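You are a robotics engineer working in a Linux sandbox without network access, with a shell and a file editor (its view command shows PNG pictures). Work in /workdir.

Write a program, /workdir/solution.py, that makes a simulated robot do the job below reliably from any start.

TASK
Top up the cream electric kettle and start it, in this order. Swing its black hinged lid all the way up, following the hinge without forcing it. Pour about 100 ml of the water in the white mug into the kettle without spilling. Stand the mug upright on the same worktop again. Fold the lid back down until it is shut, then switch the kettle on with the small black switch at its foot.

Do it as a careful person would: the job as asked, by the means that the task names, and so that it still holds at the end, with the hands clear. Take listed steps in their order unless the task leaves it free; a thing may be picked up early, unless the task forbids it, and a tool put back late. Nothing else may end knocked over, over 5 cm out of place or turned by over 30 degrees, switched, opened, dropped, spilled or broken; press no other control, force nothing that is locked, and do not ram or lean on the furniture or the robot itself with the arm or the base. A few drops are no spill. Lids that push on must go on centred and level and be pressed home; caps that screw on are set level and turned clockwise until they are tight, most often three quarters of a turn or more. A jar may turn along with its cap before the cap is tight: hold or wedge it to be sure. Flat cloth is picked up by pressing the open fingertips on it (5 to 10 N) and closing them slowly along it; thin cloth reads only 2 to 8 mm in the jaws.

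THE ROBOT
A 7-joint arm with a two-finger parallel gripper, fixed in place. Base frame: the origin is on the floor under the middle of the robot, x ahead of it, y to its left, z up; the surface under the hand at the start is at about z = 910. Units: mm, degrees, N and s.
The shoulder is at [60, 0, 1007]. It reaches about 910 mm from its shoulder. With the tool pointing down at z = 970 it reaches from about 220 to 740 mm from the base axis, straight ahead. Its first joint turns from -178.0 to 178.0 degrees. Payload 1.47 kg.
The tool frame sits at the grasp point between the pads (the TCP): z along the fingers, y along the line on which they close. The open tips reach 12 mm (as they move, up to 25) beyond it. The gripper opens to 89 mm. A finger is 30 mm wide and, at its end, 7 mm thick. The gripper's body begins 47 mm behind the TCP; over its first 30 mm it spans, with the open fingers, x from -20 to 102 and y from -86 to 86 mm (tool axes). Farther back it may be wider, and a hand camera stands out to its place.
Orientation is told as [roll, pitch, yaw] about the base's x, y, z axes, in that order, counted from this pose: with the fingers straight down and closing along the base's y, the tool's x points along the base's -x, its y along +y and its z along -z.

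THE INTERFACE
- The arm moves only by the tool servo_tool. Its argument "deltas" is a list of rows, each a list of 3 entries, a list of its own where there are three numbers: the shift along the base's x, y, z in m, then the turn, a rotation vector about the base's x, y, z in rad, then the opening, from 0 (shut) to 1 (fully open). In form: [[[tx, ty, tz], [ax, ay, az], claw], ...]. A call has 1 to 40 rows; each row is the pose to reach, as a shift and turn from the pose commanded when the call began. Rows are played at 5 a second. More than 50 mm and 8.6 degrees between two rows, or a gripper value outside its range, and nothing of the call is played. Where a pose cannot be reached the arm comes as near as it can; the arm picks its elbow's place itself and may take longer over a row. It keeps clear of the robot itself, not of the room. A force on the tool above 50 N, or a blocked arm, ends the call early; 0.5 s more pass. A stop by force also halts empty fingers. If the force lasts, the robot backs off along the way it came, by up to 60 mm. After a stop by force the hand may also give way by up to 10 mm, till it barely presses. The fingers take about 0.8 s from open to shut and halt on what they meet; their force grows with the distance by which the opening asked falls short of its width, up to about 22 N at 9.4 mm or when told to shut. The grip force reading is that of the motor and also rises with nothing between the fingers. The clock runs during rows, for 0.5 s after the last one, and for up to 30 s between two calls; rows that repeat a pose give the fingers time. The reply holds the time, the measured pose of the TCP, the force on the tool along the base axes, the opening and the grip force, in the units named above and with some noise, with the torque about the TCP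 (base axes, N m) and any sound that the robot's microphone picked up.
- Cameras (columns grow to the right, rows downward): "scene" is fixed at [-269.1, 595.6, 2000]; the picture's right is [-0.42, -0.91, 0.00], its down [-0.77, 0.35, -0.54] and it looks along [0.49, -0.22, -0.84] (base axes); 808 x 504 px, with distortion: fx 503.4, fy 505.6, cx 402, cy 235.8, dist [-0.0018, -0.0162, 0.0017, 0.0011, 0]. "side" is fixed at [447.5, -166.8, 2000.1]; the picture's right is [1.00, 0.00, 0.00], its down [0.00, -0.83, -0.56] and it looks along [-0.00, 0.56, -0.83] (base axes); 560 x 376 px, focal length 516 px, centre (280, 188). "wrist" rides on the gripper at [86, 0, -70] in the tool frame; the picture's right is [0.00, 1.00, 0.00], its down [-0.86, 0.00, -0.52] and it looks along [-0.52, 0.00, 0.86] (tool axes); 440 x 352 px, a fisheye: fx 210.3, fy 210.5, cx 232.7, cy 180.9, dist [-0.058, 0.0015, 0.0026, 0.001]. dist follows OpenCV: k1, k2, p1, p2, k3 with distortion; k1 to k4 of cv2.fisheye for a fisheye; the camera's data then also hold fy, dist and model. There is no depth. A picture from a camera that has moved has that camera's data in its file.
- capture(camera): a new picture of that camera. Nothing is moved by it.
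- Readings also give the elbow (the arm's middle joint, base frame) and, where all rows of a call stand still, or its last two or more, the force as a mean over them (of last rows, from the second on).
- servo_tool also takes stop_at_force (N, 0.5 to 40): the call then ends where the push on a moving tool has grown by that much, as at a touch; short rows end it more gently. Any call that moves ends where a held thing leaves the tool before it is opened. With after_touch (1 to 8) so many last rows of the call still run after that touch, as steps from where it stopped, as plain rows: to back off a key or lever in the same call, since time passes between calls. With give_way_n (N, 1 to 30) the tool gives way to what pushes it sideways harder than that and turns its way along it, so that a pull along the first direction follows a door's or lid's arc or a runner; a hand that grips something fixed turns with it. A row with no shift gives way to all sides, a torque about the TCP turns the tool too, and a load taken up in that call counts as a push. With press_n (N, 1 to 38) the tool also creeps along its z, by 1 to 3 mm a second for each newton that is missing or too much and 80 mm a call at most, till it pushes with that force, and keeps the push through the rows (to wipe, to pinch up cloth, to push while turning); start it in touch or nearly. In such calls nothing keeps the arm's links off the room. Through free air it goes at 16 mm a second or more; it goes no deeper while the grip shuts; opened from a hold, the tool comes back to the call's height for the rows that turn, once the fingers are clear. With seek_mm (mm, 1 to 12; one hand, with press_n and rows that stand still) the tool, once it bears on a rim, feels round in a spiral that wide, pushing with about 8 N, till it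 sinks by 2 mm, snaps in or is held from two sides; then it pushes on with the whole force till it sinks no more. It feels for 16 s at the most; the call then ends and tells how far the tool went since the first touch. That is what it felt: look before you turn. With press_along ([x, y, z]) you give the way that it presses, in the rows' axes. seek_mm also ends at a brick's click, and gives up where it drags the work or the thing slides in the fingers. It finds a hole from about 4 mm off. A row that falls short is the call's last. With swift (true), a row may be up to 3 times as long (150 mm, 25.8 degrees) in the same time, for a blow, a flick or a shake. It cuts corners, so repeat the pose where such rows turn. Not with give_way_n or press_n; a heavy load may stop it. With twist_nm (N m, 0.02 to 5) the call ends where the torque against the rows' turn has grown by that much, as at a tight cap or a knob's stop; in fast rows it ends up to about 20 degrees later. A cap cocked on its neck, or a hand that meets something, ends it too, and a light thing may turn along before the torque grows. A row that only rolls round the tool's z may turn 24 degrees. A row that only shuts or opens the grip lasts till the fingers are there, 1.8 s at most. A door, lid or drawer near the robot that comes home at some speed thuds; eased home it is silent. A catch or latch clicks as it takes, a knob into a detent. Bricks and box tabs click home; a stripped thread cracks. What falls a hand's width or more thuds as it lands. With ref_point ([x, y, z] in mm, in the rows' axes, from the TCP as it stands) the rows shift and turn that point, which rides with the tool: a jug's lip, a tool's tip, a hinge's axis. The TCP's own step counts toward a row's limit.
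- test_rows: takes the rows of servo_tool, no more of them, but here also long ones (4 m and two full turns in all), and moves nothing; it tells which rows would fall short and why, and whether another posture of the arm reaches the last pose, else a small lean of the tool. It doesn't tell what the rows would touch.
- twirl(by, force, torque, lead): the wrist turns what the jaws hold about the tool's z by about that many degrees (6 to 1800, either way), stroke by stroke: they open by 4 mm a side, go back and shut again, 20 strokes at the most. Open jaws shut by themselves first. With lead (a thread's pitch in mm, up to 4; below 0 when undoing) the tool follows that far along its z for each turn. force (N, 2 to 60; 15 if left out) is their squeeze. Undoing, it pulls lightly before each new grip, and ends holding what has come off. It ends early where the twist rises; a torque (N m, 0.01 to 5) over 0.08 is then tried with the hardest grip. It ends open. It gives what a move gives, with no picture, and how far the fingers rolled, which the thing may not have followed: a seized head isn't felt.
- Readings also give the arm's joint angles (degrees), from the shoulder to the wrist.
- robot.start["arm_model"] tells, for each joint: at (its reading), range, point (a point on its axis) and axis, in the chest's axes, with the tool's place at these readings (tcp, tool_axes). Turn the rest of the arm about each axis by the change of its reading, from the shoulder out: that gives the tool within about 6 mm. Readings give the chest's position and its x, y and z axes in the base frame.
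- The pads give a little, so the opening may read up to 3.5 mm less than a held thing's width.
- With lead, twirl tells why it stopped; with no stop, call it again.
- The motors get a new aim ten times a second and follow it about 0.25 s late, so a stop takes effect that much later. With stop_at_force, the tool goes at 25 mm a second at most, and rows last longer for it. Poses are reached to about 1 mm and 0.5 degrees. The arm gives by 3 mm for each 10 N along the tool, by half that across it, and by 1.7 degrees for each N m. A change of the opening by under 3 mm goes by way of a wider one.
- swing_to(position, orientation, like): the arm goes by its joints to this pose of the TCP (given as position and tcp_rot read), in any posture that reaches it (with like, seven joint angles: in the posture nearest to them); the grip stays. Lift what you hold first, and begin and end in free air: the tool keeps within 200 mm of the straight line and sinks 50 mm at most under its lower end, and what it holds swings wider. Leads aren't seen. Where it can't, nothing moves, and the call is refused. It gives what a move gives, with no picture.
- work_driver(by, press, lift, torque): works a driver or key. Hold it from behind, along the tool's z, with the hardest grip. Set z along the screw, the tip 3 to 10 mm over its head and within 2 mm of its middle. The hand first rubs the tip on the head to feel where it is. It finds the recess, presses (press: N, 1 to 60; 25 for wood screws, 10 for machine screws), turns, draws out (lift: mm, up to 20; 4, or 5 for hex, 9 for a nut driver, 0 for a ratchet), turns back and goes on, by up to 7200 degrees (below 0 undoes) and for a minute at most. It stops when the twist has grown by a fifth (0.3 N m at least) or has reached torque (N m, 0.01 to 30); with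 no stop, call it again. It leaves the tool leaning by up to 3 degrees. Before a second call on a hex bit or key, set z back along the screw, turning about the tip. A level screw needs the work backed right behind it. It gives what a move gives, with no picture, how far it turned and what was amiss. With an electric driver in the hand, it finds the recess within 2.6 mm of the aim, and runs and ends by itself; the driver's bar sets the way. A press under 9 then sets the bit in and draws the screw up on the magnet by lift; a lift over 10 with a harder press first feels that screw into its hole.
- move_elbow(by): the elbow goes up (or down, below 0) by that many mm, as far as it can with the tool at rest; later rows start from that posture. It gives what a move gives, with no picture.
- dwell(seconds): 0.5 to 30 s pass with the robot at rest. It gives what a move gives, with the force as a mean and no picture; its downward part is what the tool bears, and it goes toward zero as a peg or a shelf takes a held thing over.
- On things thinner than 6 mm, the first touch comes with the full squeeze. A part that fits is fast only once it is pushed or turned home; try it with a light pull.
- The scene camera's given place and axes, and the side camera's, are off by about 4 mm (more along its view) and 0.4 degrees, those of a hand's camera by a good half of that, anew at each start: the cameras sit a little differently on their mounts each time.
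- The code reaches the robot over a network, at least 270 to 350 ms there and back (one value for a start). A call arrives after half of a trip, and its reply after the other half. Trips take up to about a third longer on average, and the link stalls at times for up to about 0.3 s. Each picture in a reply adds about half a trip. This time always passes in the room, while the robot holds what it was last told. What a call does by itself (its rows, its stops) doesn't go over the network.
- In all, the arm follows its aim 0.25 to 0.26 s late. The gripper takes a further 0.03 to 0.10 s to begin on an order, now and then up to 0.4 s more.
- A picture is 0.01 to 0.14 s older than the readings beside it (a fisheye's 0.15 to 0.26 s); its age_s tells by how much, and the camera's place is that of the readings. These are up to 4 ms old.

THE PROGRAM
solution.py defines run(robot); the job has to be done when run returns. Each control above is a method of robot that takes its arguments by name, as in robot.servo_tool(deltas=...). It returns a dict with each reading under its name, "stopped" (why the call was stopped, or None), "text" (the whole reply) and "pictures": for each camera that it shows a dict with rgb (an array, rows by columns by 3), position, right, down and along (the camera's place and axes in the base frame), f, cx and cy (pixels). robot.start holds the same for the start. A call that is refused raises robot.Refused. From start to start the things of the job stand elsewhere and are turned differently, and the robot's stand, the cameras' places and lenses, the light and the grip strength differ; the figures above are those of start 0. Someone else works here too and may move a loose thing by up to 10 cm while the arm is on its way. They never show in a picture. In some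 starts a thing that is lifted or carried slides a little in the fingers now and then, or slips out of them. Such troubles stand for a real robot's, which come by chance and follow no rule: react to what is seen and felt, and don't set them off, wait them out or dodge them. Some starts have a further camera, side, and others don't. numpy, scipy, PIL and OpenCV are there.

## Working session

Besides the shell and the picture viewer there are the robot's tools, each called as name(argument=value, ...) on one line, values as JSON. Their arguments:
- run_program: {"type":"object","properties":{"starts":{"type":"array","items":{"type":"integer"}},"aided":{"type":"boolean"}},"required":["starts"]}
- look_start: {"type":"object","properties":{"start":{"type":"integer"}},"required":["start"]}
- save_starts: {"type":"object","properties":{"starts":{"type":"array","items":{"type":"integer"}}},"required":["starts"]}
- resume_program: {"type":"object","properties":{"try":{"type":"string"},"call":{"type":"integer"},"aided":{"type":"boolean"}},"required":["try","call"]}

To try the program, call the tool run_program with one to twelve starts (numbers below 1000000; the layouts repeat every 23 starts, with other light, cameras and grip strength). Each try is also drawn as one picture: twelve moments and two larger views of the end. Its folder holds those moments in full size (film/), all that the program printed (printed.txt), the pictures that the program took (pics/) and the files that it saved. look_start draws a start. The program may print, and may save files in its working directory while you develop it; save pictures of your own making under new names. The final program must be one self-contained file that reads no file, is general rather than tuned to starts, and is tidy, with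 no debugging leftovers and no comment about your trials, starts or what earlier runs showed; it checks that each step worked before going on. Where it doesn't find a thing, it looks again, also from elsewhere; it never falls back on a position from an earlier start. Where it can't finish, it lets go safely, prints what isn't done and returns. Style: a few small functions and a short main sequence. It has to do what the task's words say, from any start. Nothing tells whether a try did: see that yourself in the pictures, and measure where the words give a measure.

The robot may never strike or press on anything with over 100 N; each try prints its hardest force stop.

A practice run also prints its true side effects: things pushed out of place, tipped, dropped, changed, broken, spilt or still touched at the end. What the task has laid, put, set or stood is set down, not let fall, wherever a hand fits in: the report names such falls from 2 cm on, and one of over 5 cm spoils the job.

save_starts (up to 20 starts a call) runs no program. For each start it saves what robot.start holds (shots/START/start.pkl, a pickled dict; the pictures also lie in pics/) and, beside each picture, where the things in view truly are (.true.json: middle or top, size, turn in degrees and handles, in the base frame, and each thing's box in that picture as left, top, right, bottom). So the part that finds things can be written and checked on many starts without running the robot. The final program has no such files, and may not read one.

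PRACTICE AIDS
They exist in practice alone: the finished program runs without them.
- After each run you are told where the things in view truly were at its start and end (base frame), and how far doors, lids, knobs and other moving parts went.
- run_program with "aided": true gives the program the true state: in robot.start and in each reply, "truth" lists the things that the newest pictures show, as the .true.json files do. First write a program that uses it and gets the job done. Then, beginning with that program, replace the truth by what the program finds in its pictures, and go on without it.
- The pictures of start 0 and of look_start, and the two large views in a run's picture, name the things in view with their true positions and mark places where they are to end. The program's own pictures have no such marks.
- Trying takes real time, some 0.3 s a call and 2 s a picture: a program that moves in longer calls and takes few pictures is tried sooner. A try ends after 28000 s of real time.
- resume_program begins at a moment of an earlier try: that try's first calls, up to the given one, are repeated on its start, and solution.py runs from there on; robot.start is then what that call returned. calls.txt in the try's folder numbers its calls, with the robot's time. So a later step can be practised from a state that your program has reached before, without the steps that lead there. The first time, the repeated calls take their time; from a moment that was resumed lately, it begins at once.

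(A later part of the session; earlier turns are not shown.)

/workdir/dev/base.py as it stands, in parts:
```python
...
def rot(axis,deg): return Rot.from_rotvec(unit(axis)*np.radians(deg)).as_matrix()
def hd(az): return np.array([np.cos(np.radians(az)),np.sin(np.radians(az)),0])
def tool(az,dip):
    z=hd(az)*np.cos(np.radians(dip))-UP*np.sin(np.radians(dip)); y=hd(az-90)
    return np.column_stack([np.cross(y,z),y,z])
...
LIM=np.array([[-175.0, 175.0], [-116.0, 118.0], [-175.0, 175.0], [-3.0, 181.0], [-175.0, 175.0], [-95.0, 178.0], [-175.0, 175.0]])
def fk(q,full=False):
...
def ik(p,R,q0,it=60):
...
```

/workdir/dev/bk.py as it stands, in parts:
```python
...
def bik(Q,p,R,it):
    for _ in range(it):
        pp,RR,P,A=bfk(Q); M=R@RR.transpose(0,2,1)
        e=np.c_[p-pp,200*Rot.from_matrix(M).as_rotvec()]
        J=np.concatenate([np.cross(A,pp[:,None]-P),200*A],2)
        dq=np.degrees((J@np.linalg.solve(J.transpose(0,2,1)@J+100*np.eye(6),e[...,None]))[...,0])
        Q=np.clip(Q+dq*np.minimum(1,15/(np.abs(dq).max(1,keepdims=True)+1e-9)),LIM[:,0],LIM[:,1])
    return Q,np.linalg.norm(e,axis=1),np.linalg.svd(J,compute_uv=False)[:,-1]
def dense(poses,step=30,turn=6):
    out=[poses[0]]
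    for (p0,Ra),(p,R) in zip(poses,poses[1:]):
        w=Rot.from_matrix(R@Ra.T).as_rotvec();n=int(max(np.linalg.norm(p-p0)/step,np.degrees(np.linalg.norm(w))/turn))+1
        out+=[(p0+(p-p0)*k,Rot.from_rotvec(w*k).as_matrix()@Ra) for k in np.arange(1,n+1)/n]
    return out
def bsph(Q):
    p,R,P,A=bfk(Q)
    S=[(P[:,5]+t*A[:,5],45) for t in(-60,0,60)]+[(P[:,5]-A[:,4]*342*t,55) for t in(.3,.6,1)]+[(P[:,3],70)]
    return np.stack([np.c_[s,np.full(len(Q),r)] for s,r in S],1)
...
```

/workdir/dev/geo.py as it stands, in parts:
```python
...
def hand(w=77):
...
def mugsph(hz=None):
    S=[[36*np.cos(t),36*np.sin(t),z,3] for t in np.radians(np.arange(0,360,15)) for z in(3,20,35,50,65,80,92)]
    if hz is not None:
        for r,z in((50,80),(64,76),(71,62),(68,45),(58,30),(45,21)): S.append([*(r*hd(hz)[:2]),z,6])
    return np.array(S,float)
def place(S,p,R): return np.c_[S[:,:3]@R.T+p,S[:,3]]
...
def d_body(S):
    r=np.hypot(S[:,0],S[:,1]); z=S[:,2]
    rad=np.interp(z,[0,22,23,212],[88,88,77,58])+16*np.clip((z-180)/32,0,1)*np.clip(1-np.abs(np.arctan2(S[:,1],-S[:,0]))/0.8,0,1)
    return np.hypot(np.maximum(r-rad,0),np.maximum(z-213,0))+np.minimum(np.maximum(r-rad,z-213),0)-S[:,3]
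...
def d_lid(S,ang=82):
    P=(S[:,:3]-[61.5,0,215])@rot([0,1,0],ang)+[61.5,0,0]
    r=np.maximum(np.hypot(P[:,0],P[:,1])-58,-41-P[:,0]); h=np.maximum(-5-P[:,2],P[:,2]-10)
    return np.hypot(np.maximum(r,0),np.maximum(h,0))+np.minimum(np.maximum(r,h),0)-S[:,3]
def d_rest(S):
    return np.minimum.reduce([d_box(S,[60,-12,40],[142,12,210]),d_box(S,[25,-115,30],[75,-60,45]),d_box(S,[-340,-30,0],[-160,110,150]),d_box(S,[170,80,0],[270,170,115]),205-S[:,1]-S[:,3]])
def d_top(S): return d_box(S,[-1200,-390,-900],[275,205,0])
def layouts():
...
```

```bash
cd /workdir; for f in p1 p3 p4 p5; do echo "== $f"; cat dev/$f.py; done; cat runs/005_start0/printed.txt | head -40
```

```text
== p1
from geo import *
for K,ky,M,my in layouts():
    RK=rot(UP,ky); print(((np.array([60,0,910])-K)@RK).round()[:2],((M-K)@RK).round()[:2],round((my-ky-90+180)%360-180),np.linalg.norm(M-[60,0,910]).round(),end=' | ')
print()
H=hand()
for a,zg,dl in((15,52,3),(20,55,4),(25,60,4),(30,68,3)):
  for b in(55,70,90):
    out=[]
    for az in(-30,-15,0,15,30):
        Hm=place(H,np.array([-dl,0,zg]),tool(0,a)); S=np.vstack([Hm,mugsph(10)]); L=38*hd(-b)+95*UP
        D=hd(90+az-b); res=[]
        for th in(45,55,65,76):
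            R=rot(np.cross(UP,D),th)@rot(UP,90+az)
            for h in range(0,120,2):
                W=place(S,-18*D+(213+h)*UP-R@L,R)
                if d_body(W).min()>10: break
            res.append((h,d_lid(W).min()))
        res=np.array(res); out.append(f'az{az}: h{res[1,0]:.0f}/{res[3,0]:.0f} lid{res[:,1].min():.0f}')
    print(a,b,'  '.join(out))
== p3
from bk import *
from p2 import pour_pose
rng=np.random.default_rng(0)
a,b,zg,dl=15,90,52,3
for i,(K,ky,M,my) in enumerate(layouts()):
    if i not in(0,4,5,8,12,16): continue
    rad=np.degrees(np.arctan2(M[1],M[0]-60)); print('layout',i)
    for gaz in(-80,-55,-30,0,45):
      for paz,off in((-20,(-22,-4)),):
        R=tool(rad+gaz,a); g=M+zg*UP-dl*hd(rad+gaz); back=-70*hd(rad+gaz)
        P=[pour_pose(K,ky,paz,t,a,b,zg,dl,h,off) for t,h in((0,120),(25,100),(45,68),(60,62),(76,58))]
        poses=[(g+back+150*UP,R),(g+back,R),(g,R),(g+250*UP,R)]+P
        Q=rng.uniform([rad-90,-60,-100,60,-140,-90,-140],[rad+90,70,100,160,140,90,140],(150,7))
        r=follow(Q,poses,K,ky); s=score(r)
        for fam in(-1,1):
            j=np.argmax(np.where(np.sign(r['T'][0,:,5])==fam,s,-999))
            if s[j]>5: print('  ',gaz,fam,fmt(r,j))
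== p4
from cam import *
import numpy as np
L=lambda s:load(f'shots/{s}/pics/000_scene.png')
print('pole foot',tri([(L(0),(532,397)),(L(1),(1398-808,381)),(L(7),(1325-808,430)),(L(6),(607,385))]))
print('pole collar',tri([(L(1),(1477-808,152)),(L(6),(735,130)),(L(7),(1382-808,245)),(L(3),(1494-808,611-504))]))
== p5
from bk import *
from p2 import pour_pose
rng=np.random.default_rng(0)
a,b,zg,dl=15,90,52,3
Ls=layouts(); St=[Ls[i] for i in(2,6,8,16,0)]
for sx,sy in((0,-230),(-40,-200)):
  for gaz in(-45,-30,-15,20,35,50):
    for paz,off in((-20,(-22,-4)),):
      seeds=rng.uniform([-90,-60,-120,60,-140,-90,-140],[90,80,120,160,140,120,140],(120,7)); res=[]
      for n,(K,ky,M,my) in enumerate(St[::-1]):
        M=K+rot(UP,ky)@[sx,sy,0]; rad=np.degrees(np.arctan2(M[1],M[0]-60)); az=ky+90+gaz
        R=tool(az,a); g=M+zg*UP-dl*hd(az); back=-70*hd(az)
        P=[pour_pose(K,ky,paz,t,a,b,zg,dl,h,off) for t,h in((0,120),(25,100),(45,68),(60,62),(76,58))]
        poses=[(g+back+120*UP,R),(g+back,R),(g,R),(g+280*UP,R)]+P
        if n==0: seeds=bik(seeds+[rad,0,0,0,0,0,0],*poses[0],40)[0]-[rad,0,0,0,0,0,0]
        res.append(follow(seeds+[rad,0,0,0,0,0,0],poses,K,ky))
      s=np.min([score(r) for r in res],0)
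      for fam in(-1,1):
            j=np.argmax(np.where((np.sign(seeds[:,5])==fam)&(res[0]['T'][-1,:,1]>0),s,-999))
            if s[j]>8: print(sx,sy,gaz,fam,'worst',s[j].round(),fmt(res[0],j))
[ 80.32 -11.96 -27.89 116.28  89.77   5.33 -97.  ] 0.046927008847596395
swing t 3.3 [474.9, 427.8, 1212.0] [0.3, 75.1, -119.7] q [74.4, -11.4, -22.8, 116.3, 91.2, 6.5, -97.7] F [-0.2, -0.1, -0.2] None T [0.0, -0.01, 0.03] w 88.8 0.1 
go t 4.8 [474.3, 430.1, 1213.2] [0.4, 75.0, -119.7] q [74.4, -11.2, -22.5, 116.1, 90.7, 6.2, -97.0] F [-0.2, -0.9, 0.3] [0.17, 0.13, -0.07] T [0.03, 0.01, -0.02] w 44.1 0.1 
go t 7.5 [517.7, 501.9, 1168.7] [-1.3, 74.9, -121.3] q [72.2, 7.6, -23.8, 101.6, 107.3, 12.4, -107.3] F [-0.8, -0.3, 0.0] [-0.06, 0.14, -0.12] T [0.02, 0.01, 0.01] w 44.1 0.1 
go t 9.1 [518.4, 504.4, 1159.7] [0.6, 75.0, -119.4] q [72.1, 8.5, -23.9, 101.4, 111.0, 12.7, -111.2] F [-0.4, 0.5, 0.3] [-0.24, 0.16, 0.09] T [0.0, -0.03, 0.01] w 44.1 0.1 
grip t 11.5 [518.3, 504.4, 1159.9] [0.6, 75.0, -119.4] q [72.1, 8.5, -23.8, 101.4, 110.9, 12.7, -111.2] F [-0.6, -0.2, -0.9] [-0.01, -0.18, -0.16] T [0.01, -0.02, 0.02] w 25.9 0.0 
grip t 13.3 [518.9, 504.0, 1159.7] [0.7, 75.0, -119.4] q [72.1, 8.5, -23.9, 101.4, 111.0, 12.7, -111.2] F [0.1, -0.4, -0.2] [0.43, -0.32, 0.05] T [-0.01, -0.02, 0.04] w 23.6 10.7 
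arc10 t 16.1 [523.8, 499.2, 1171.0] [-38.4, 74.4, -157.0] q [69.9, 7.5, -24.1, 102.1, 112.7, 18.1, -104.4] F [-0.1, 0.2, -0.8] [0.37, 0.29, 0.39] T [-0.03, -0.02, 0.01] w 23.6 10.7 
9.2 {'name': 'kettle', 'centre': [554.0, 479.0, 1024.0], 'size': [219.0, 156.0, 196.0], 'yaw': -45.0, 'tilt': 0, 'foot_top_z': [926.0, 1122.0], 'handles': [[620.0, 412.0, 1039.0]]}
arc30 t 19.5 [537.9, 484.6, 1191.8] [-78.6, 60.4, 165.2] q [65.8, 6.5, -24.9, 103.1, 118.3, 27.9, -91.8] F [1.7, -0.8, -4.6] [1.58, -0.56, -4.07] T [0.0, 0.1, -0.04] w 23.6 10.8 
30.0 {'name': 'kettle', 'centre': [554.0, 479.0, 1024.0], 'size': [219.0, 156.0, 196.0], 'yaw': -45.0, 'tilt': 0, 'foot_top_z': [926.0, 1122.0], 'handles': [[620.0, 412.0, 1039.0]]}
arc50 t 22.9 [555.0, 467.7, 1202.8] [-91.7, 42.6, 155.1] q [61.8, 6.7, -25.6, 104.7, 125.2, 37.5, -80.2] F [1.9, 0.6, -3.2] [2.65, 0.49, -3.41] T [-0.06, -0.05, -0.08] w 23.6 10.2 
49.1 {'name': 'kettle', 'centre': [553.0, 479.0, 1024.0], 'size': [219.0, 156.0, 196.0], 'yaw': -45.0, 'tilt': 0, 'foot_top_z': [926.0, 1122.0], 'handles': [[620.0, 413.0, 1039.0]]}
arc70 t 26.2 [576.1, 446.0, 1205.2] [-99.3, 22.8, 150.6] q [58.1, 7.8, -26.0, 107.0, 134.7, 46.1, -68.8] F [0.3, 1.6, -0.8] [0.47, 1.82, -2.3] T [0.02, 0.02, 0.04] w 23.6 11.5 
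70.3 {'name': 'kettle', 'centre': [553.0, 479.0, 1024.0], 'size': [219.0, 156.0, 196.0], 'yaw': -45.0, 'tilt': 0, 'foot_top_z': [926.0, 1122.0], 'handles': [[620.0, 412.0, 1039.0]]}
arc78 t 28.9 [583.7, 438.7, 1203.3] [-101.5, 15.7, 150.0] q [61.4, 8.9, -30.9, 108.0, 138.2, 49.7, -63.9] F [0.7, 0.4, 0.9] [-0.02, -0.55, 0.26] T [-0.03, 0.02, 0.0] w 23.6 10.7 
77.8 {'name': 'kettle', 'centre': [553.0, 479.0, 1024.0], 'size': [219.0, 156.0, 196.0], 'yaw': -45.0, 'tilt': 0, 'foot_top_z': [926.0, 1122.0], 'handles': [[619.0, 412.0, 1039.0]]}
arc82 t 31.4 [586.6, 435.6, 1201.8] [-102.2, 11.6, 149.7] q [60.9, 9.1, -30.6, 108.5, 140.1, 50.4, -61.4] F [1.2, -1.1, -0.5] [1.18, -0.92, -0.49] T [-0.06, -0.11, -0.04] w 23.6 10.6 
81.2 {'name': 'kettle', 'centre': [553.0, 479.0, 1024.0], 'size': [219.0, 156.0, 196.0], 'yaw': -45.0, 'tilt': 0, 'foot_top_z': [926.0, 1122.0], 'handles': [[619.0, 412.0, 1039.0]]}
arc84 t 34.1 [587.7, 434.7, 1201.0] [-102.9, 9.6, 149.9] q [60.5, 9.3, -30.5, 108.7, 140.9, 51.5, -60.0] F [-2.7, 0.4, -3.6] [-1.12, 0.26, -2.85] T [-0.07, -0.05, 0.02] w 23.6 11.0 
82.0 {'name': 'kettle', 'centre': [553.0, 478.0, 1024.0], 'size': [219.0, 156.0, 196.0], 'yaw': -45.0, 'tilt': 0, 'foot_top_z': [926.0, 1122.0], 'handles': [[620.0, 412.0, 1039.0]]}
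grip t 37.9 [587.8, 434.6, 1200.8] [-103.0, 9.6, 149.9] q [60.5, 9.4, -30.5, 108.8, 141.0, 51.6, -60.1] F [-1.2, 0.3, 0.2] [-0.2, -0.07, -0.23] T [0.03, -0.05, -0.03] w 44.8 0.0 
go t 40.3 [550.7, 364.2, 1185.5] [-103.0, 9.6, 149.9] q [58.1, -3.8, -31.4, 124.5, 135.7, 54.8, -63.9] F [-0.2, 0.3, 0.8] [-0.21, -0.18, 0.2] T [-0.03, 0.0, 0.01] w 44.8 0.1 
{'name': 'kettle lid', 'centre': [569.0, 463.0, 1182.0], 'handles': [[584.0, 448.0, 1202.0]], 'moves': 'turns', 'axis': [0.71, 0.71, 0.0], 'pivot': [575.0, 457.0, 1125.0], 'now': 82.0, 'shut_open': [0.0, 82.0]}
go t 45.8 [418.5, 443.2, 1227.7] [-0.7, 69.9, -155.7] q [-43.9, -21.8, 96.7, 86.9, 149.8, -34.5, -122.9] F [-0.1, 0.2, -0.1] [-0.33, -0.09, -0.16] T [0.02, -0.03, 0.02] w 44.8 0.1 
go t 48.2 [462.2, 504.5, 1207.1] [0.2, 65.0, -159.7] q [-91.0, -36.3, 135.7, 49.8, 161.2, -50.5, -131.8] F [0.4, 0.2, 0.6] [0.06, -0.02, 0.09] T [-0.04, 0.03, -0.03] w 44.8 0.1 
{'name': 'kettle lid', 'centre': [569.0, 463.0, 1182.0], 'handles': [[584.0, 448.0, 1202.0]], 'moves': 'turns', 'axis': [0.71, 0.71, 0.0], 'pivot': [575.0, 457.0, 1125.0], 'now': 82.0, 'shut_open': [0.0, 82.0]}
```

```bash
cd /workdir; cat > dev/t1.py <<'EOF'
from bk import *
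H=hand()
# top grasp: mug frame, lip at -x side; tool(0,90) has x=+X (camera), z down
def setup(depth,a,b):
    return np.vstack([place(H,np.array([0,0,95-depth]),rot(UP,b)@tool(0,a)),mugsph(b)])
L=np.array([-37,0,95.])
for depth,a,b in((15,90,0),(22,90,0),(18,80,0),(18,90,20),(18,90,-20)):
    S=setup(depth,a,b); print('depth',depth,'dip',a,'roll',b)
    for off in((-10,-5),(-18,0),(-18,-10),(-25,0),(-25,-10)):
        out=[]
        for az in(-5,-10,-15,-20,-25,-30):
            res=[]
            for th in(45,55,65,76):
                R=rot(UP,90+az)@rot([0,1,0],-th)
                for h in range(0,120,2):
                    W=place(S,np.array([*off,213+h])-R@L,R)
                    if d_body(W).min()>10: break
                res.append((h,d_lid(W).min()))
            res=np.array(res); out.append(f'az{az}: h{res[1,0]:.0f}/{res[3,0]:.0f} lid{res[:,1].min():.0f}')
        print('  ',off,'  '.join(out))
EOF
python dev/t1.py
```

```text
depth 15 dip 90 roll 0
   (-10, -5) az-5: h56/28 lid-17  az-10: h58/28 lid-17  az-15: h60/28 lid-17  az-20: h60/28 lid-14  az-25: h62/30 lid-11  az-30: h62/30 lid-12
   (-18, 0) az-5: h56/28 lid-14  az-10: h56/28 lid-12  az-15: h56/28 lid-10  az-20: h56/28 lid-8  az-25: h58/28 lid-5  az-30: h60/28 lid-6
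   (-18, -10) az-5: h62/30 lid-13  az-10: h64/30 lid-11  az-15: h64/30 lid-9  az-20: h66/32 lid-6  az-25: h66/32 lid-6  az-30: h66/32 lid-10
   (-25, 0) az-5: h54/28 lid-10  az-10: h56/28 lid-7  az-15: h56/28 lid-3  az-20: h58/28 lid-1  az-25: h60/28 lid2  az-30: h62/30 lid-2
   (-25, -10) az-5: h62/30 lid-6  az-10: h64/30 lid-4  az-15: h64/30 lid-2  az-20: h66/32 lid1  az-25: h66/32 lid1  az-30: h66/32 lid-4
depth 22 dip 90 roll 0
   (-10, -5) az-5: h56/28 lid-17  az-10: h58/28 lid-17  az-15: h60/28 lid-17  az-20: h60/28 lid-16  az-25: h62/30 lid-13  az-30: h62/30 lid-12
   (-18, 0) az-5: h56/28 lid-14  az-10: h56/28 lid-14  az-15: h56/28 lid-11  az-20: h56/28 lid-9  az-25: h58/28 lid-7  az-30: h60/28 lid-7
   (-18, -10) az-5: h62/30 lid-13  az-10: h64/30 lid-12  az-15: h64/30 lid-10  az-20: h66/32 lid-8  az-25: h66/32 lid-6  az-30: h66/32 lid-10
   (-25, 0) az-5: h54/28 lid-10  az-10: h56/28 lid-7  az-15: h56/28 lid-5  az-20: h58/28 lid-3  az-25: h60/28 lid-0  az-30: h62/30 lid-2
   (-25, -10) az-5: h62/30 lid-11  az-10: h64/30 lid-6  az-15: h64/30 lid-4  az-20: h66/32 lid-2  az-25: h66/32 lid1  az-30: h66/32 lid-4
depth 18 dip 80 roll 0
   (-10, -5) az-5: h56/28 lid-17  az-10: h58/28 lid-17  az-15: h60/28 lid-17  az-20: h60/28 lid-15  az-25: h62/30 lid-12  az-30: h62/30 lid-11
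   (-18, 0) az-5: h56/28 lid-15  az-10: h56/28 lid-12  az-15: h56/28 lid-11  az-20: h56/28 lid-9  az-25: h58/28 lid-6  az-30: h60/28 lid-6
   (-18, -10) az-5: h62/30 lid-13  az-10: h64/30 lid-12  az-15: h64/30 lid-10  az-20: h66/32 lid-7  az-25: h66/32 lid-6  az-30: h66/32 lid-10
   (-25, 0) az-5: h54/28 lid-9  az-10: h56/28 lid-6  az-15: h56/28 lid-4  az-20: h58/28 lid-2  az-25: h60/28 lid1  az-30: h62/30 lid-2
   (-25, -10) az-5: h62/30 lid-9  az-10: h64/30 lid-5  az-15: h64/30 lid-3  az-20: h66/32 lid-0  az-25: h66/32 lid1  az-30: h66/32 lid-4
depth 18 dip 90 roll 20
   (-10, -5) az-5: h56/28 lid-17  az-10: h58/28 lid-15  az-15: h60/28 lid-13  az-20: h60/28 lid-9  az-25: h62/30 lid-10  az-30: h62/30 lid-12
   (-18, 0) az-5: h56/28 lid-11  az-10: h56/28 lid-11  az-15: h56/28 lid-9  az-20: h56/28 lid-6  az-25: h58/28 lid-4  az-30: h60/28 lid-6
   (-18, -10) az-5: h62/30 lid-10  az-10: h64/30 lid-7  az-15: h64/30 lid-7  az-20: h66/32 lid-6  az-25: h66/32 lid-6  az-30: h66/32 lid-10
   (-25, 0) az-5: h54/28 lid-6  az-10: h56/28 lid-4  az-15: h56/28 lid-3  az-20: h58/28 lid0  az-25: h60/28 lid2  az-30: h62/30 lid-2
   (-25, -10) az-5: h62/30 lid-4  az-10: h64/30 lid-3  az-15: h64/30 lid-2  az-20: h66/32 lid2  az-25: h66/32 lid1  az-30: h66/32 lid-4
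depth 18 dip 90 roll -20
   (-10, -5) az-5: h56/28 lid-17  az-10: h58/28 lid-16  az-15: h60/28 lid-14  az-20: h60/28 lid-11  az-25: h62/30 lid-9  az-30: h62/30 lid-10
   (-18, 0) az-5: h56/28 lid-12  az-10: h56/28 lid-9  az-15: h56/28 lid-6  az-20: h56/28 lid-3  az-25: h58/28 lid-2  az-30: h60/28 lid-6
   (-18, -10) az-5: h62/30 lid-11  az-10: h64/30 lid-9  az-15: h64/30 lid-7  az-20: h66/32 lid-4  az-25: h66/32 lid-6  az-30: h66/32 lid-10
   (-25, 0) az-5: h54/28 lid-5  az-10: h56/28 lid-2  az-15: h56/28 lid1  az-20: h58/28 lid4  az-25: h60/28 lid5  az-30: h62/30 lid-2
   (-25, -10) az-5: h62/30 lid-4  az-10: h64/30 lid-2  az-15: h64/30 lid0  az-20: h66/32 lid3  az-25: h66/32 lid1  az-30: h66/32 lid-4
```

```bash
cd /workdir; cat > dev/t2.py <<'EOF'
from bk import *
H=hand()
F=np.array([[x,s*42,z,3.5] for s in(-1,1) for x in(-11.5,-6,0,6,11.5) for z in np.arange(10.5,-30,-5)])
H=np.vstack([H,F])
def stream(D,tip):
    t=np.linspace(0,0.13,14)[:,None]
    return np.vstack([tip+D*v*t-UP*4900*t*t for v in(0,120,250)])
def ev(a,zg,dl,b,az,off,hz=20):
    Hm=place(H,np.array([-dl,0,zg]),tool(0,a)); S=np.vstack([Hm,mugsph(hz)]); L=37*hd(-b)+95*UP; D=hd(az); res=[]
    for th in(45,55,65,76):
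        R=rot(np.cross(UP,D),th)@rot(UP,az+b)
        for h in range(0,120,2):
            W=place(S,np.array([*off,213+h])-R@L,R)
            if d_body(W).min()>10: break
        st=stream(D,np.array([*off,213+h])); Hw=W[:len(H)]
        cs=(np.linalg.norm(Hw[:,None,:3]-st,axis=2)-Hw[:,3:]).min()
        z=R@tool(0,a)[:,2]
        res.append((h,d_lid(W).min(),cs,np.degrees(np.arcsin(-z[2])),np.degrees(np.arctan2(z[1],z[0]))-90))
    return np.array(res)
if __name__=='__main__':
  for a,zg,dl in((20,55,4),(30,62,4),(35,66,4),(40,70,4),(45,72,4),(55,74,2)):
    Hm=place(H,np.array([-dl,0,zg]),tool(0,a)); M=mugsph(); body=Hm[H[:,2]<-30]
    print('a',a,'table',(Hm[:,2]-Hm[:,3]).min().round(),'mug',(np.linalg.norm(body[:,None,:3]-M[:,:3],axis=2)-body[:,3:]-3).min().round())
    for b in(45,60,75,90):
        for az in(-20,-35,-50,-65):
            r=ev(a,zg,dl,b,az,-15*hd(az)[:2]+[-5,0])
            if r[:,1].min()>10 and r[:,2].min()>10: print('   b',b,'D',az,'h',r[:,0],'lid',r[:,1].min().round(),'stream',r[:,2].min().round(),'dip',r[:,3].round(),'az',r[:,4].round())
EOF
python dev/t2.py
```

```text
a 20 table 31.0 mug 6.0
   b 45 D -35 h [62. 46. 32. 24.] lid 21.0 stream 29.0 dip [45. 48. 48. 47.] az [-54. -44. -32. -21.]
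   b 45 D -50 h [56. 42. 32. 24.] lid 28.0 stream 29.0 dip [45. 48. 48. 47.] az [-69. -59. -47. -36.]
   b 45 D -65 h [56. 44. 32. 24.] lid 11.0 stream 29.0 dip [45. 48. 48. 47.] az [-84. -74. -62. -51.]
   b 60 D -20 h [64. 48. 38. 28.] lid 10.0 stream 20.0 dip [35. 36. 35. 33.] az [-26. -19. -12.  -5.]
   b 60 D -35 h [62. 46. 38. 28.] lid 25.0 stream 20.0 dip [35. 36. 35. 33.] az [-41. -34. -27. -20.]
   b 60 D -50 h [56. 46. 36. 28.] lid 29.0 stream 20.0 dip [35. 36. 35. 33.] az [-56. -49. -42. -35.]
   b 75 D -20 h [64. 50. 42. 32.] lid 10.0 stream 15.0 dip [24. 23. 21. 19.] az [-16. -11.  -7.  -3.]
   b 75 D -35 h [62. 50. 42. 36.] lid 27.0 stream 15.0 dip [24. 23. 21. 19.] az [-31. -26. -22. -18.]
   b 75 D -50 h [56. 50. 42. 38.] lid 29.0 stream 15.0 dip [24. 23. 21. 19.] az [-46. -41. -37. -33.]
   b 90 D -20 h [64. 60. 58. 54.] lid 11.0 stream 12.0 dip [14. 11.  8.  5.] az [-6. -3. -2. -1.]
   b 90 D -35 h [62. 60. 58. 56.] lid 28.0 stream 12.0 dip [14. 11.  8.  5.] az [-21. -18. -17. -16.]
   b 90 D -50 h [62. 60. 58. 56.] lid 35.0 stream 12.0 dip [14. 11.  8.  5.] az [-36. -33. -32. -31.]
   b 90 D -65 h [62. 60. 58. 58.] lid 22.0 stream 12.0 dip [14. 11.  8.  5.] az [-51. -48. -47. -46.]
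a 30 table 43.0 mug 1.0
   b 45 D -50 h [56. 42. 32. 24.] lid 13.0 stream 26.0 dip [52. 52. 50. 46.] az [-57. -45. -32. -21.]
   b 45 D -65 h [56. 44. 32. 24.] lid 11.0 stream 26.0 dip [52. 52. 50. 46.] az [-72. -60. -47. -36.]
   b 60 D -50 h [56. 42. 34. 26.] lid 17.0 stream 16.0 dip [41. 40. 37. 33.] az [-46. -38. -30. -23.]
   b 75 D -50 h [56. 46. 38. 36.] lid 19.0 stream 11.0 dip [31. 28. 24. 20.] az [-37. -31. -27. -23.]
a 35 table 47.0 mug 1.0
   b 45 D -65 h [56. 44. 32. 24.] lid 11.0 stream 24.0 dip [55. 53. 50. 44.] az [-65. -52. -40. -29.]
a 40 table 51.0 mug 4.0
   b 45 D -65 h [56. 44. 32. 24.] lid 10.0 stream 23.0 dip [57. 54. 50. 43.] az [-57. -43. -32. -23.]
a 45 table 53.0 mug 6.0
a 55 table 55.0 mug 8.0
```

```bash
cd /workdir; cat > dev/t3.py <<'EOF'
from bk import *
def pour(K,ky,a,zg,dl,b,az,off,th,h):
    RK=rot(UP,ky); D=hd(az); R=rot(np.cross(UP,D),th)@rot(UP,az+b); L=37*hd(-b)+95*UP
    o=np.array([*off,213+h])-R@L
    return K+RK@(o+R@[-dl,0,zg]),RK@R@tool(0,a)
def sim(q,poses,K,ky,show=True,name=''):
    Q=np.array([q],float); RK=rot(UP,ky); out=[]
    for p,R in poses:
        p0,Ra=fk(Q[0]); T=[Q[0]];E=[];C=[];S=[]
        for pp,RR in dense([(p0,Ra),(p,R)],15,3)[1:]:
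            Q,e,s=bik(Q,pp,RR,4);T.append(Q[0]);E.append(e[0]);S.append(s[0])
            B=bsph(Q).reshape(-1,4);B[:,:3]=(B[:,:3]-K)@RK;C.append(np.minimum.reduce([d_top(B),d_body(B),d_rest(B)]).min())
        T=np.array(T); out.append((np.minimum(T-LIM[:,0],LIM[:,1]-T).min(),np.abs(np.diff(T,axis=0)).max(),max(E),min(S),min(C)))
        if show: print('   ',name,Q[0].round(),'lim %.0f step %.1f err %.1f sv %.0f clear %.0f'%out[-1])
    return Q[0],np.array(out)
if __name__=='__main__':
  Ls=layouts()
  a,zg,dl,b,az=20,55,4,65,-38; off=-15*hd(az)[:2]+[-5,0]
  for i in(0,2,6,8,16):
    K,ky,_,_=Ls[i]; M=K+rot(UP,ky)@[-60,-175,0]; rad=np.degrees(np.arctan2(M[1],M[0]-60)); print(i,np.linalg.norm(M-[60,0,910]).round(),round(rad))
    q,e=ik(M+170*UP,tool(rad,90),[rad,0,0,100,0,80,0])
    R=tool(rad,a); g=M+zg*UP-dl*hd(rad)
    P=[pour(K,ky,a,zg,dl,b,az,off,t,h) for t,h in((0,120),(25,100),(45,64),(60,46),(76,34))]
    down=[(M+170*UP-20*hd(rad),tool(rad,55)),(g-30*hd(rad)+80*UP,R),(g,R)]
    q,_=sim(q,down,K,ky,name='down')
    up=[(g+270*UP,R)]
    q2,_=sim(q,up+P+P[-2::-1]+up+[(g,R)],K,ky,name='A')
EOF
python dev/t3.py
```

```text
0 519.0 54
    down [ 54. -20.   0. 133.   0.  32.  -0.] lim 48 step 4.4 err 0.0 sv 73 clear 235
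    down [ 54. -15.  -0. 162.  -0. -37.  -0.] lim 19 step 6.8 err 0.0 sv 31 clear 116
    down [ 54.   8.  -0. 157.  -0. -55.   0.] lim 19 step 3.9 err 0.0 sv 41 clear 31
    A [ 54. -28.  -0. 138.   0.   0.  -0.] lim 24 step 3.3 err 0.0 sv 30 clear 44
    A [-99. -65. 102.  23.   2.  82.  67.] lim 26 step 23.3 err 2.7 sv 1 clear 134
    A [-90. -58. 103.  40.   9.  70.  83.] lim 26 step 4.5 err 0.6 sv 1 clear 139
    A [-78. -53. 100.  63.  14.  51.  95.] lim 43 step 4.4 err 0.0 sv 28 clear 171
    A [-73. -50.  99.  75.  20.  39. 101.] lim 63 step 2.2 err 0.0 sv 53 clear 176
    A [-68. -46.  99.  86.  27.  26. 105.] lim 66 step 2.2 err 0.0 sv 67 clear 173
    A [-73. -50.  99.  75.  20.  39. 101.] lim 66 step 2.2 err 0.0 sv 65 clear 175
    A [-78. -53. 101.  63.  14.  51.  95.] lim 63 step 2.2 err 0.0 sv 51 clear 175
    A [-90. -58. 103.  40.   9.  70.  84.] lim 43 step 4.4 err 0.0 sv 23 clear 170
    A [-99. -64. 104.  23.   1.  82.  68.] lim 26 step 4.3 err 2.7 sv 0 clear 134
    A [ 55. -28.  -2. 138.  -4.   0.   3.] lim 26 step 25.2 err 11.0 sv 2 clear 144
    A [ 50.   8.   4. 157.   0. -55.  -1.] lim 24 step 3.5 err 0.0 sv 30 clear 31
2 564.0 48
    down [ 48. -11.   0. 125.   0.  31.  -0.] lim 56 step 5.4 err 0.0 sv 66 clear 240
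    down [ 48.  -6.   0. 153.  -0. -37.   0.] lim 28 step 6.3 err 0.0 sv 19 clear 120
    down [ 48.  14.   0. 148.  -0. -52.  -0.] lim 28 step 3.3 err 0.0 sv 41 clear 36
    A [ 48. -19.  -0. 130.  -0.  -1.   0.] lim 33 step 2.8 err 0.0 sv 21 clear 48
    A [-105.  -64.  109.   25.   -1.   74.   67.] lim 28 step 15.5 err 23.2 sv 1 clear 138
    A [-106.  -59.  116.   28.    4.   69.   83.] lim 26 step 4.7 err 17.6 sv 0 clear 142
    A [-99. -54. 116.  44.   9.  55.  96.] lim 31 step 2.9 err 0.1 sv 11 clear 172
    A [-92. -49. 115.  61.  13.  40. 102.] lim 47 step 3.6 err 0.0 sv 34 clear 177
    A [-88. -44. 116.  73.  19.  25. 107.] lim 59 step 2.4 err 0.0 sv 55 clear 172
    A [-92. -48. 115.  61.  13.  40. 102.] lim 59 step 2.4 err 0.0 sv 51 clear 174
    A [-99. -54. 116.  44.   9.  55.  96.] lim 47 step 3.6 err 0.0 sv 29 clear 176
    A [-107.  -59.  119.   27.    1.   69.   84.] lim 26 step 7.9 err 17.5 sv 0 clear 168
    A [-104.  -63.  112.   27.   -4.   73.   68.] lim 26 step 3.9 err 25.7 sv 0 clear 140
    A [ 51. -19.  -3. 130.  -7.  -1.   6.] lim 30 step 22.4 err 0.0 sv 28 clear 155
    A [ 41.  14.   8. 148.   1. -52.  -3.] lim 33 step 3.0 err 0.0 sv 21 clear 34
6 464.0 49
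    down [ 49. -31.   0. 142.   0.  35.  -0.] lim 39 step 4.0 err 0.0 sv 87 clear 240
    down [ 49. -28.   0. 172.   0. -34.  -0.] lim 9 step 7.4 err 0.0 sv 40 clear 120
    down [ 49.   1.   0. 167.   0. -59.  -0.] lim 9 step 5.0 err 0.0 sv 40 clear 35
    A [ 49. -40.   0. 146.   0.   5.  -0.] lim 13 step 4.3 err 0.0 sv 38 clear 47
    A [-72. -58.  91.  71.  -1.  60.  66.] lim 35 step 7.2 err 0.0 sv 56 clear 131
    A [-69. -53.  91.  75.   9.  54.  78.] lim 58 step 1.4 err 0.0 sv 56 clear 135
    A [-64. -49.  90.  86.  17.  41.  88.] lim 63 step 1.9 err 0.0 sv 61 clear 166
    A [-60. -46.  89.  94.  24.  31.  92.] lim 67 step 1.8 err 0.0 sv 72 clear 171
    A [-57. -40.  90. 102.  31.  19.  95.] lim 70 step 2.1 err 0.0 sv 79 clear 171
    A [-60. -46.  89.  94.  24.  31.  92.] lim 70 step 2.1 err 0.0 sv 78 clear 173
    A [-64. -49.  90.  86.  17.  41.  88.] lim 67 step 1.8 err 0.0 sv 71 clear 170
    A [-69. -53.  91.  75.   9.  54.  78.] lim 63 step 1.9 err 0.0 sv 60 clear 165
    A [-72. -58.  91.  71.  -1.  60.  66.] lim 58 step 1.4 err 0.0 sv 56 clear 131
    A [ 49. -40.  -1. 146.  -2.   5.   2.] lim 35 step 7.2 err 0.0 sv 58 clear 143
    A [ 47.   1.   2. 167.   0. -59.  -0.] lim 13 step 4.5 err 0.0 sv 38 clear 35
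8 577.0 58
    down [ 58.  -8.  -0. 122.  -0.  31.   0.] lim 59 step 5.9 err 0.0 sv 64 clear 232
    down [ 58.  -4.   0. 151.   0. -37.   0.] lim 30 step 6.2 err 0.0 sv 16 clear 113
    down [ 58.  15.   0. 145.  -0. -51.  -0.] lim 30 step 3.2 err 0.0 sv 41 clear 28
    A [ 58. -16.  -0. 128.  -0.  -2.   0.] lim 36 step 2.7 err 0.0 sv 18 clear 41
    A [-93. -63. 108.  33.  -4.  73.  69.] lim 36 step 17.3 err 48.2 sv 7 clear 157
    A [-104.  -64.  115.   17.    4.   78.   86.] lim 20 step 10.7 err 45.6 sv 1 clear 149
    A [-98. -58. 120.  32.   4.  64. 103.] lim 20 step 7.2 err 16.1 sv 0 clear 166
    A [-94. -54. 119.  44.   7.  52. 113.] lim 35 step 3.1 err 0.0 sv 17 clear 184
    A [-84. -47. 116.  64.  10.  33. 121.] lim 47 step 4.6 err 0.0 sv 35 clear 172
    A [-94. -54. 119.  44.   7.  52. 113.] lim 47 step 4.6 err 0.0 sv 29 clear 174
    A [-97. -56. 123.  34.   0.  62. 104.] lim 26 step 10.8 err 15.0 sv 0 clear 168
    A [-106.  -64.  122.   14.   -1.   78.   90.] lim 17 step 12.9 err 43.0 sv 2 clear 149
    A [-102.  -66.  113.   18.   -4.   81.   71.] lim 17 step 6.4 err 54.0 sv 4 clear 146
    A [-147.  -91.  163.   -3.   46.  157.   53.] lim 0 step 35.9 err 766.2 sv 37 clear -22
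    A [-149. -116.  166.   -3.   53.  152.   58.] lim 0 step 1.2 err 678.8 sv 38 clear -157
16 480.0 61
    down [ 61. -28.  -0. 139.  -0.  34.  -0.] lim 42 step 4.1 err 0.0 sv 83 clear 230
    down [ 61. -24.  -0. 169.  -0. -36.  -0.] lim 12 step 7.2 err 0.0 sv 38 clear 111
    down [ 61.   3.  -0. 164.  -0. -58.   0.] lim 12 step 4.6 err 0.0 sv 40 clear 26
    A [ 61. -36.  -0. 143.  -0.   3.   0.] lim 16 step 3.9 err 0.0 sv 36 clear 40
    A [-77. -62.  94.  48.   1.  78.  68.] lim 38 step 11.2 err 0.0 sv 32 clear 135
    A [-73. -57.  94.  57.   9.  68.  84.] lim 51 step 1.8 err 0.0 sv 32 clear 140
    A [-63. -54.  91.  74.  16.  53.  96.] lim 59 step 2.6 err 0.0 sv 45 clear 172
    A [-58. -52.  89.  85.  22.  41. 102.] lim 62 step 2.0 err 0.0 sv 62 clear 177
    A [-53. -49.  88.  95.  30.  28. 107.] lim 64 step 2.2 err 0.0 sv 73 clear 173
    A [-58. -52.  89.  85.  22.  41. 102.] lim 64 step 2.2 err 0.0 sv 71 clear 174
    A [-63. -54.  91.  74.  16.  53.  96.] lim 62 step 2.0 err 0.0 sv 60 clear 176
    A [-73. -57.  94.  57.   9.  68.  84.] lim 59 step 2.6 err 0.0 sv 42 clear 171
    A [-77. -62.  95.  48.   1.  78.  69.] lim 51 step 1.8 err 0.0 sv 32 clear 135
    A [ 61. -36.  -1. 143.  -3.   3.   2.] lim 38 step 11.2 err 0.0 sv 44 clear 146
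    A [ 58.   3.   3. 164.   0. -58.  -0.] lim 16 step 4.1 err 0.0 sv 36 clear 26
```

```bash
cd /workdir; cat > dev/t4.py <<'EOF'
from t3 import *
Ls=layouts()
for a,zg,dl,b,az in((20,55,4,65,-38),(20,55,4,75,-35)):
  off=-15*hd(az)[:2]+[-5,0]
  for i in(2,6,8,16):
    K,ky,_,_=Ls[i]; M=K+rot(UP,ky)@[-60,-175,0]; rad=np.degrees(np.arctan2(M[1],M[0]-60)); print(i,np.linalg.norm(M-[60,0,910]).round(),round(rad))
    q,e=ik(M+170*UP,tool(rad,90),[rad,0,0,100,0,80,0])
    R=tool(rad,a); g=M+zg*UP-dl*hd(rad)
    P=[pour(K,ky,a,zg,dl,b,az,off,t,h) for t,h in((45,66),(60,46),(76,34))]
    down=[(M+170*UP-20*hd(rad),tool(rad,55)),(g-30*hd(rad)+80*UP,R),(g,R)]
    q,_=sim(q,down,K,ky,False)
    up=[(g+100*UP,R),(g+260*UP+50*hd(rad),tool(rad,45))]
    q2,_=sim(q,up+P+P[-2::-1]+up[::-1]+[(g,R)],K,ky,name='B')
EOF
python dev/t4.py
```

```text
2 564.0 48
    B [ 48.  -4.   0. 146.  -0. -33.   0.] lim 33 step 2.8 err 0.0 sv 33 clear 48
    B [48. -4. -0. 99. -0. 39.  0.] lim 35 step 6.5 err 0.0 sv 14 clear 150
    B [ 62.  44. -10.  41. -42.  61. 111.] lim 44 step 7.7 err 0.0 sv 29 clear 191
    B [ 60.  35. -10.  59. -43.  46. 126.] lim 44 step 4.7 err 0.0 sv 35 clear 184
    B [ 59.  28. -11.  71. -43.  31. 141.] lim 34 step 2.5 err 0.0 sv 55 clear 172
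    B [ 60.  35. -10.  59. -43.  46. 127.] lim 34 step 2.5 err 0.0 sv 53 clear 174
    B [ 62.  44. -10.  41. -43.  61. 111.] lim 44 step 3.9 err 0.0 sv 29 clear 186
    B [46. -4.  2. 99.  0. 39. -0.] lim 44 step 7.7 err 0.0 sv 39 clear 199
    B [ 50.  -4.  -2. 146.   0. -33.  -0.] lim 35 step 6.5 err 0.0 sv 14 clear 128
    B [ 50.  14.  -2. 148.  -0. -52.   1.] lim 33 step 2.8 err 0.0 sv 36 clear 36
6 464.0 49
    B [ 49. -25.  -0. 166.   0. -31.  -0.] lim 13 step 4.3 err 0.0 sv 38 clear 48
    B [ 49. -23.  -0. 118.  -0.  40.   0.] lim 15 step 7.5 err 0.0 sv 38 clear 149
    B [ 33.  18.  35.  82. -68.  63. 130.] lim 45 step 5.8 err 0.0 sv 59 clear 195
    B [ 27.  13.  34.  90. -65.  49. 143.] lim 32 step 2.9 err 0.0 sv 72 clear 182
    B [ 22.   8.  32.  98. -65.  33. 157.] lim 18 step 2.7 err 0.0 sv 63 clear 170
    B [ 27.  13.  34.  90. -65.  49. 143.] lim 18 step 2.7 err 0.0 sv 66 clear 172
    B [ 32.  18.  35.  82. -68.  63. 130.] lim 32 step 2.5 err 0.0 sv 70 clear 184
    B [ 46. -23.   2. 118.   2.  40.  -1.] lim 45 step 5.9 err 0.0 sv 58 clear 198
    B [ 52. -25.  -2. 166.   3. -31.  -3.] lim 15 step 7.5 err 0.0 sv 38 clear 126
    B [ 53.   1.  -4. 167.  -0. -59.   0.] lim 13 step 4.3 err 0.0 sv 38 clear 35
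8 577.0 58
    B [ 58.  -2.   0. 144.  -0. -32.   0.] lim 36 step 2.7 err 0.0 sv 32 clear 41
    B [58. -1. -0. 97. -0. 40.  0.] lim 37 step 6.4 err 0.0 sv 11 clear 147
    B [ 72.  53. -22.  28. -32.  68. 111.] lim 28 step 15.3 err 16.6 sv 7 clear 182
    B [ 73.  45. -22.  42. -32.  55. 125.] lim 31 step 4.3 err 0.1 sv 15 clear 184
    B [ 75.  35. -24.  63. -35.  38. 143.] lim 32 step 4.6 err 0.0 sv 36 clear 171
    B [ 73.  45. -22.  42. -32.  55. 125.] lim 32 step 4.6 err 0.0 sv 30 clear 174
    B [ 76.  53. -35.  32. -21.  65. 109.] lim 27 step 9.4 err 16.5 sv 3 clear 174
    B [ 79.  -1. -21.  97.  -1.  40.   0.] lim 35 step 11.6 err 0.0 sv 29 clear 196
    B [ 34.  -2.  24. 144.  -1. -32.   2.] lim 37 step 17.7 err 0.8 sv 10 clear 127
    B [ 37.  17.  24. 145.   5. -51.  -9.] lim 36 step 2.9 err 0.0 sv 35 clear 23
16 480.0 61
    B [ 61. -21.  -0. 163.   0. -32.  -0.] lim 16 step 3.9 err 0.0 sv 36 clear 40
    B [ 61. -20.   0. 115.   0.  40.  -0.] lim 18 step 7.3 err 0.0 sv 35 clear 146
    B [ 51.  26.  28.  70. -70.  74. 132.] lim 43 step 5.7 err 0.0 sv 60 clear 195
    B [ 45.  19.  28.  81. -68.  60. 147.] lim 28 step 3.0 err 0.0 sv 65 clear 182
    B [ 40.  12.  27.  91. -68.  45. 163.] lim 12 step 2.9 err 0.0 sv 74 clear 170
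    B [ 45.  19.  29.  81. -68.  60. 147.] lim 12 step 2.9 err 0.0 sv 73 clear 172
    B [ 51.  26.  28.  70. -70.  74. 132.] lim 28 step 2.5 err 0.0 sv 62 clear 184
    B [ 58. -20.   2. 115.   2.  40.  -1.] lim 43 step 5.8 err 0.0 sv 59 clear 197
    B [ 64. -21.  -2. 163.   2. -32.  -2.] lim 18 step 7.3 err 0.0 sv 35 clear 122
    B [ 65.   3.  -4. 164.  -0. -58.   0.] lim 16 step 4.0 err 0.0 sv 38 clear 26
2 564.0 48
    B [ 48.  -4.   0. 146.  -0. -33.   0.] lim 33 step 2.8 err 0.0 sv 33 clear 48
    B [48. -4. -0. 99. -0. 39.  0.] lim 35 step 6.5 err 0.0 sv 14 clear 150
    B [ 63.  31. -14.  67. -52.  39. 118.] lim 57 step 5.8 err 0.0 sv 51 clear 178
    B [ 63.  28. -16.  74. -54.  28. 135.] lim 40 step 3.5 err 0.0 sv 55 clear 165
    B [ 64.  26. -22.  79. -60.  16. 155.] lim 20 step 3.9 err 0.0 sv 42 clear 154
    B [ 63.  28. -16.  74. -54.  28. 135.] lim 20 step 3.9 err 0.0 sv 44 clear 156
    B [ 63.  31. -14.  67. -52.  39. 118.] lim 40 step 3.0 err 0.0 sv 56 clear 167
    B [46. -4.  2. 99.  0. 39. -0.] lim 57 step 5.8 err 0.0 sv 51 clear 182
    B [ 50.  -4.  -2. 146.   0. -33.  -0.] lim 35 step 6.5 err 0.0 sv 14 clear 128
    B [ 50.  14.  -2. 148.  -0. -52.   1.] lim 33 step 2.8 err 0.0 sv 36 clear 36
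6 464.0 49
    B [ 49. -25.  -0. 166.   0. -31.  -0.] lim 13 step 4.3 err 0.0 sv 38 clear 48
    B [ 49. -23.  -0. 118.  -0.  40.   0.] lim 15 step 7.5 err 0.0 sv 38 clear 149
    B [ 21.  11.  40.  94. -76.  46. 134.] lim 41 step 7.1 err 0.0 sv 46 clear 177
    B [ 18.   8.  38.  99. -79.  35. 151.] lim 24 step 3.8 err 0.0 sv 65 clear 165
    B [ 15.   6.  36. 103. -87.  24. 173.] lim 2 step 4.3 err 0.0 sv 50 clear 156
    B [ 18.   8.  38.  99. -79.  35. 151.] lim 2 step 4.3 err 0.0 sv 52 clear 157
    B [ 21.  11.  40.  94. -76.  46. 134.] lim 24 step 3.8 err 0.0 sv 68 clear 167
    B [ 46. -23.   2. 118.   2.  40.  -1.] lim 41 step 7.2 err 0.0 sv 46 clear 181
    B [ 51. -25.  -2. 166.   2. -31.  -2.] lim 15 step 7.5 err 0.0 sv 38 clear 126
    B [ 52.   1.  -3. 167.  -0. -59.   0.] lim 13 step 4.3 err 0.0 sv 38 clear 35
8 577.0 58
    B [ 58.  -2.   0. 144.  -0. -32.   0.] lim 36 step 2.7 err 0.0 sv 32 clear 41
    B [58. -1. -0. 97. -0. 40.  0.] lim 37 step 6.4 err 0.0 sv 11 clear 147
    B [ 73.  39. -17.  54. -48.  49. 118.] lim 57 step 5.8 err 0.0 sv 47 clear 178
    B [ 74.  34. -19.  65. -51.  37. 136.] lim 39 step 3.7 err 0.0 sv 50 clear 165
    B [ 76.  30. -25.  73. -57.  25. 157.] lim 18 step 3.8 err 0.0 sv 52 clear 154
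    B [ 74.  34. -19.  65. -51.  37. 136.] lim 18 step 3.8 err 0.0 sv 54 clear 156
    B [ 73.  39. -17.  54. -48.  49. 118.] lim 39 step 3.1 err 0.0 sv 47 clear 167
    B [57. -1.  1. 97.  0. 40. -0.] lim 57 step 5.8 err 0.0 sv 52 clear 181
    B [ 60.  -2.  -2. 144.   0. -32.  -0.] lim 37 step 6.4 err 0.0 sv 11 clear 125
    B [ 60.  15.  -2. 145.  -0. -51.   1.] lim 36 step 2.7 err 0.0 sv 36 clear 28
16 480.0 61
    B [ 61. -21.  -0. 163.   0. -32.  -0.] lim 16 step 3.9 err 0.0 sv 36 clear 40
    B [ 61. -20.   0. 115.   0.  40.  -0.] lim 18 step 7.3 err 0.0 sv 35 clear 146
    B [ 42.  17.  33.  86. -77.  59. 136.] lim 39 step 6.6 err 0.0 sv 50 clear 177
    B [ 38.  13.  32.  93. -79.  48. 154.] lim 21 step 3.7 err 0.0 sv 78 clear 165
    B [ 35.   9.  30.  98. -85.  38. 174.] lim 1 step 3.8 err 0.0 sv 67 clear 156
    B [ 38.  13.  32.  93. -79.  48. 154.] lim 1 step 3.8 err 0.0 sv 69 clear 157
    B [ 42.  17.  33.  86. -77.  59. 136.] lim 21 step 3.1 err 0.0 sv 77 clear 167
    B [ 58. -20.   2. 115.   1.  40.  -1.] lim 39 step 6.7 err 0.0 sv 50 clear 181
    B [ 64. -21.  -2. 163.   2. -32.  -2.] lim 18 step 7.3 err 0.0 sv 35 clear 122
    B [ 64.   3.  -4. 164.  -0. -58.   0.] lim 16 step 4.0 err 0.0 sv 38 clear 26
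```

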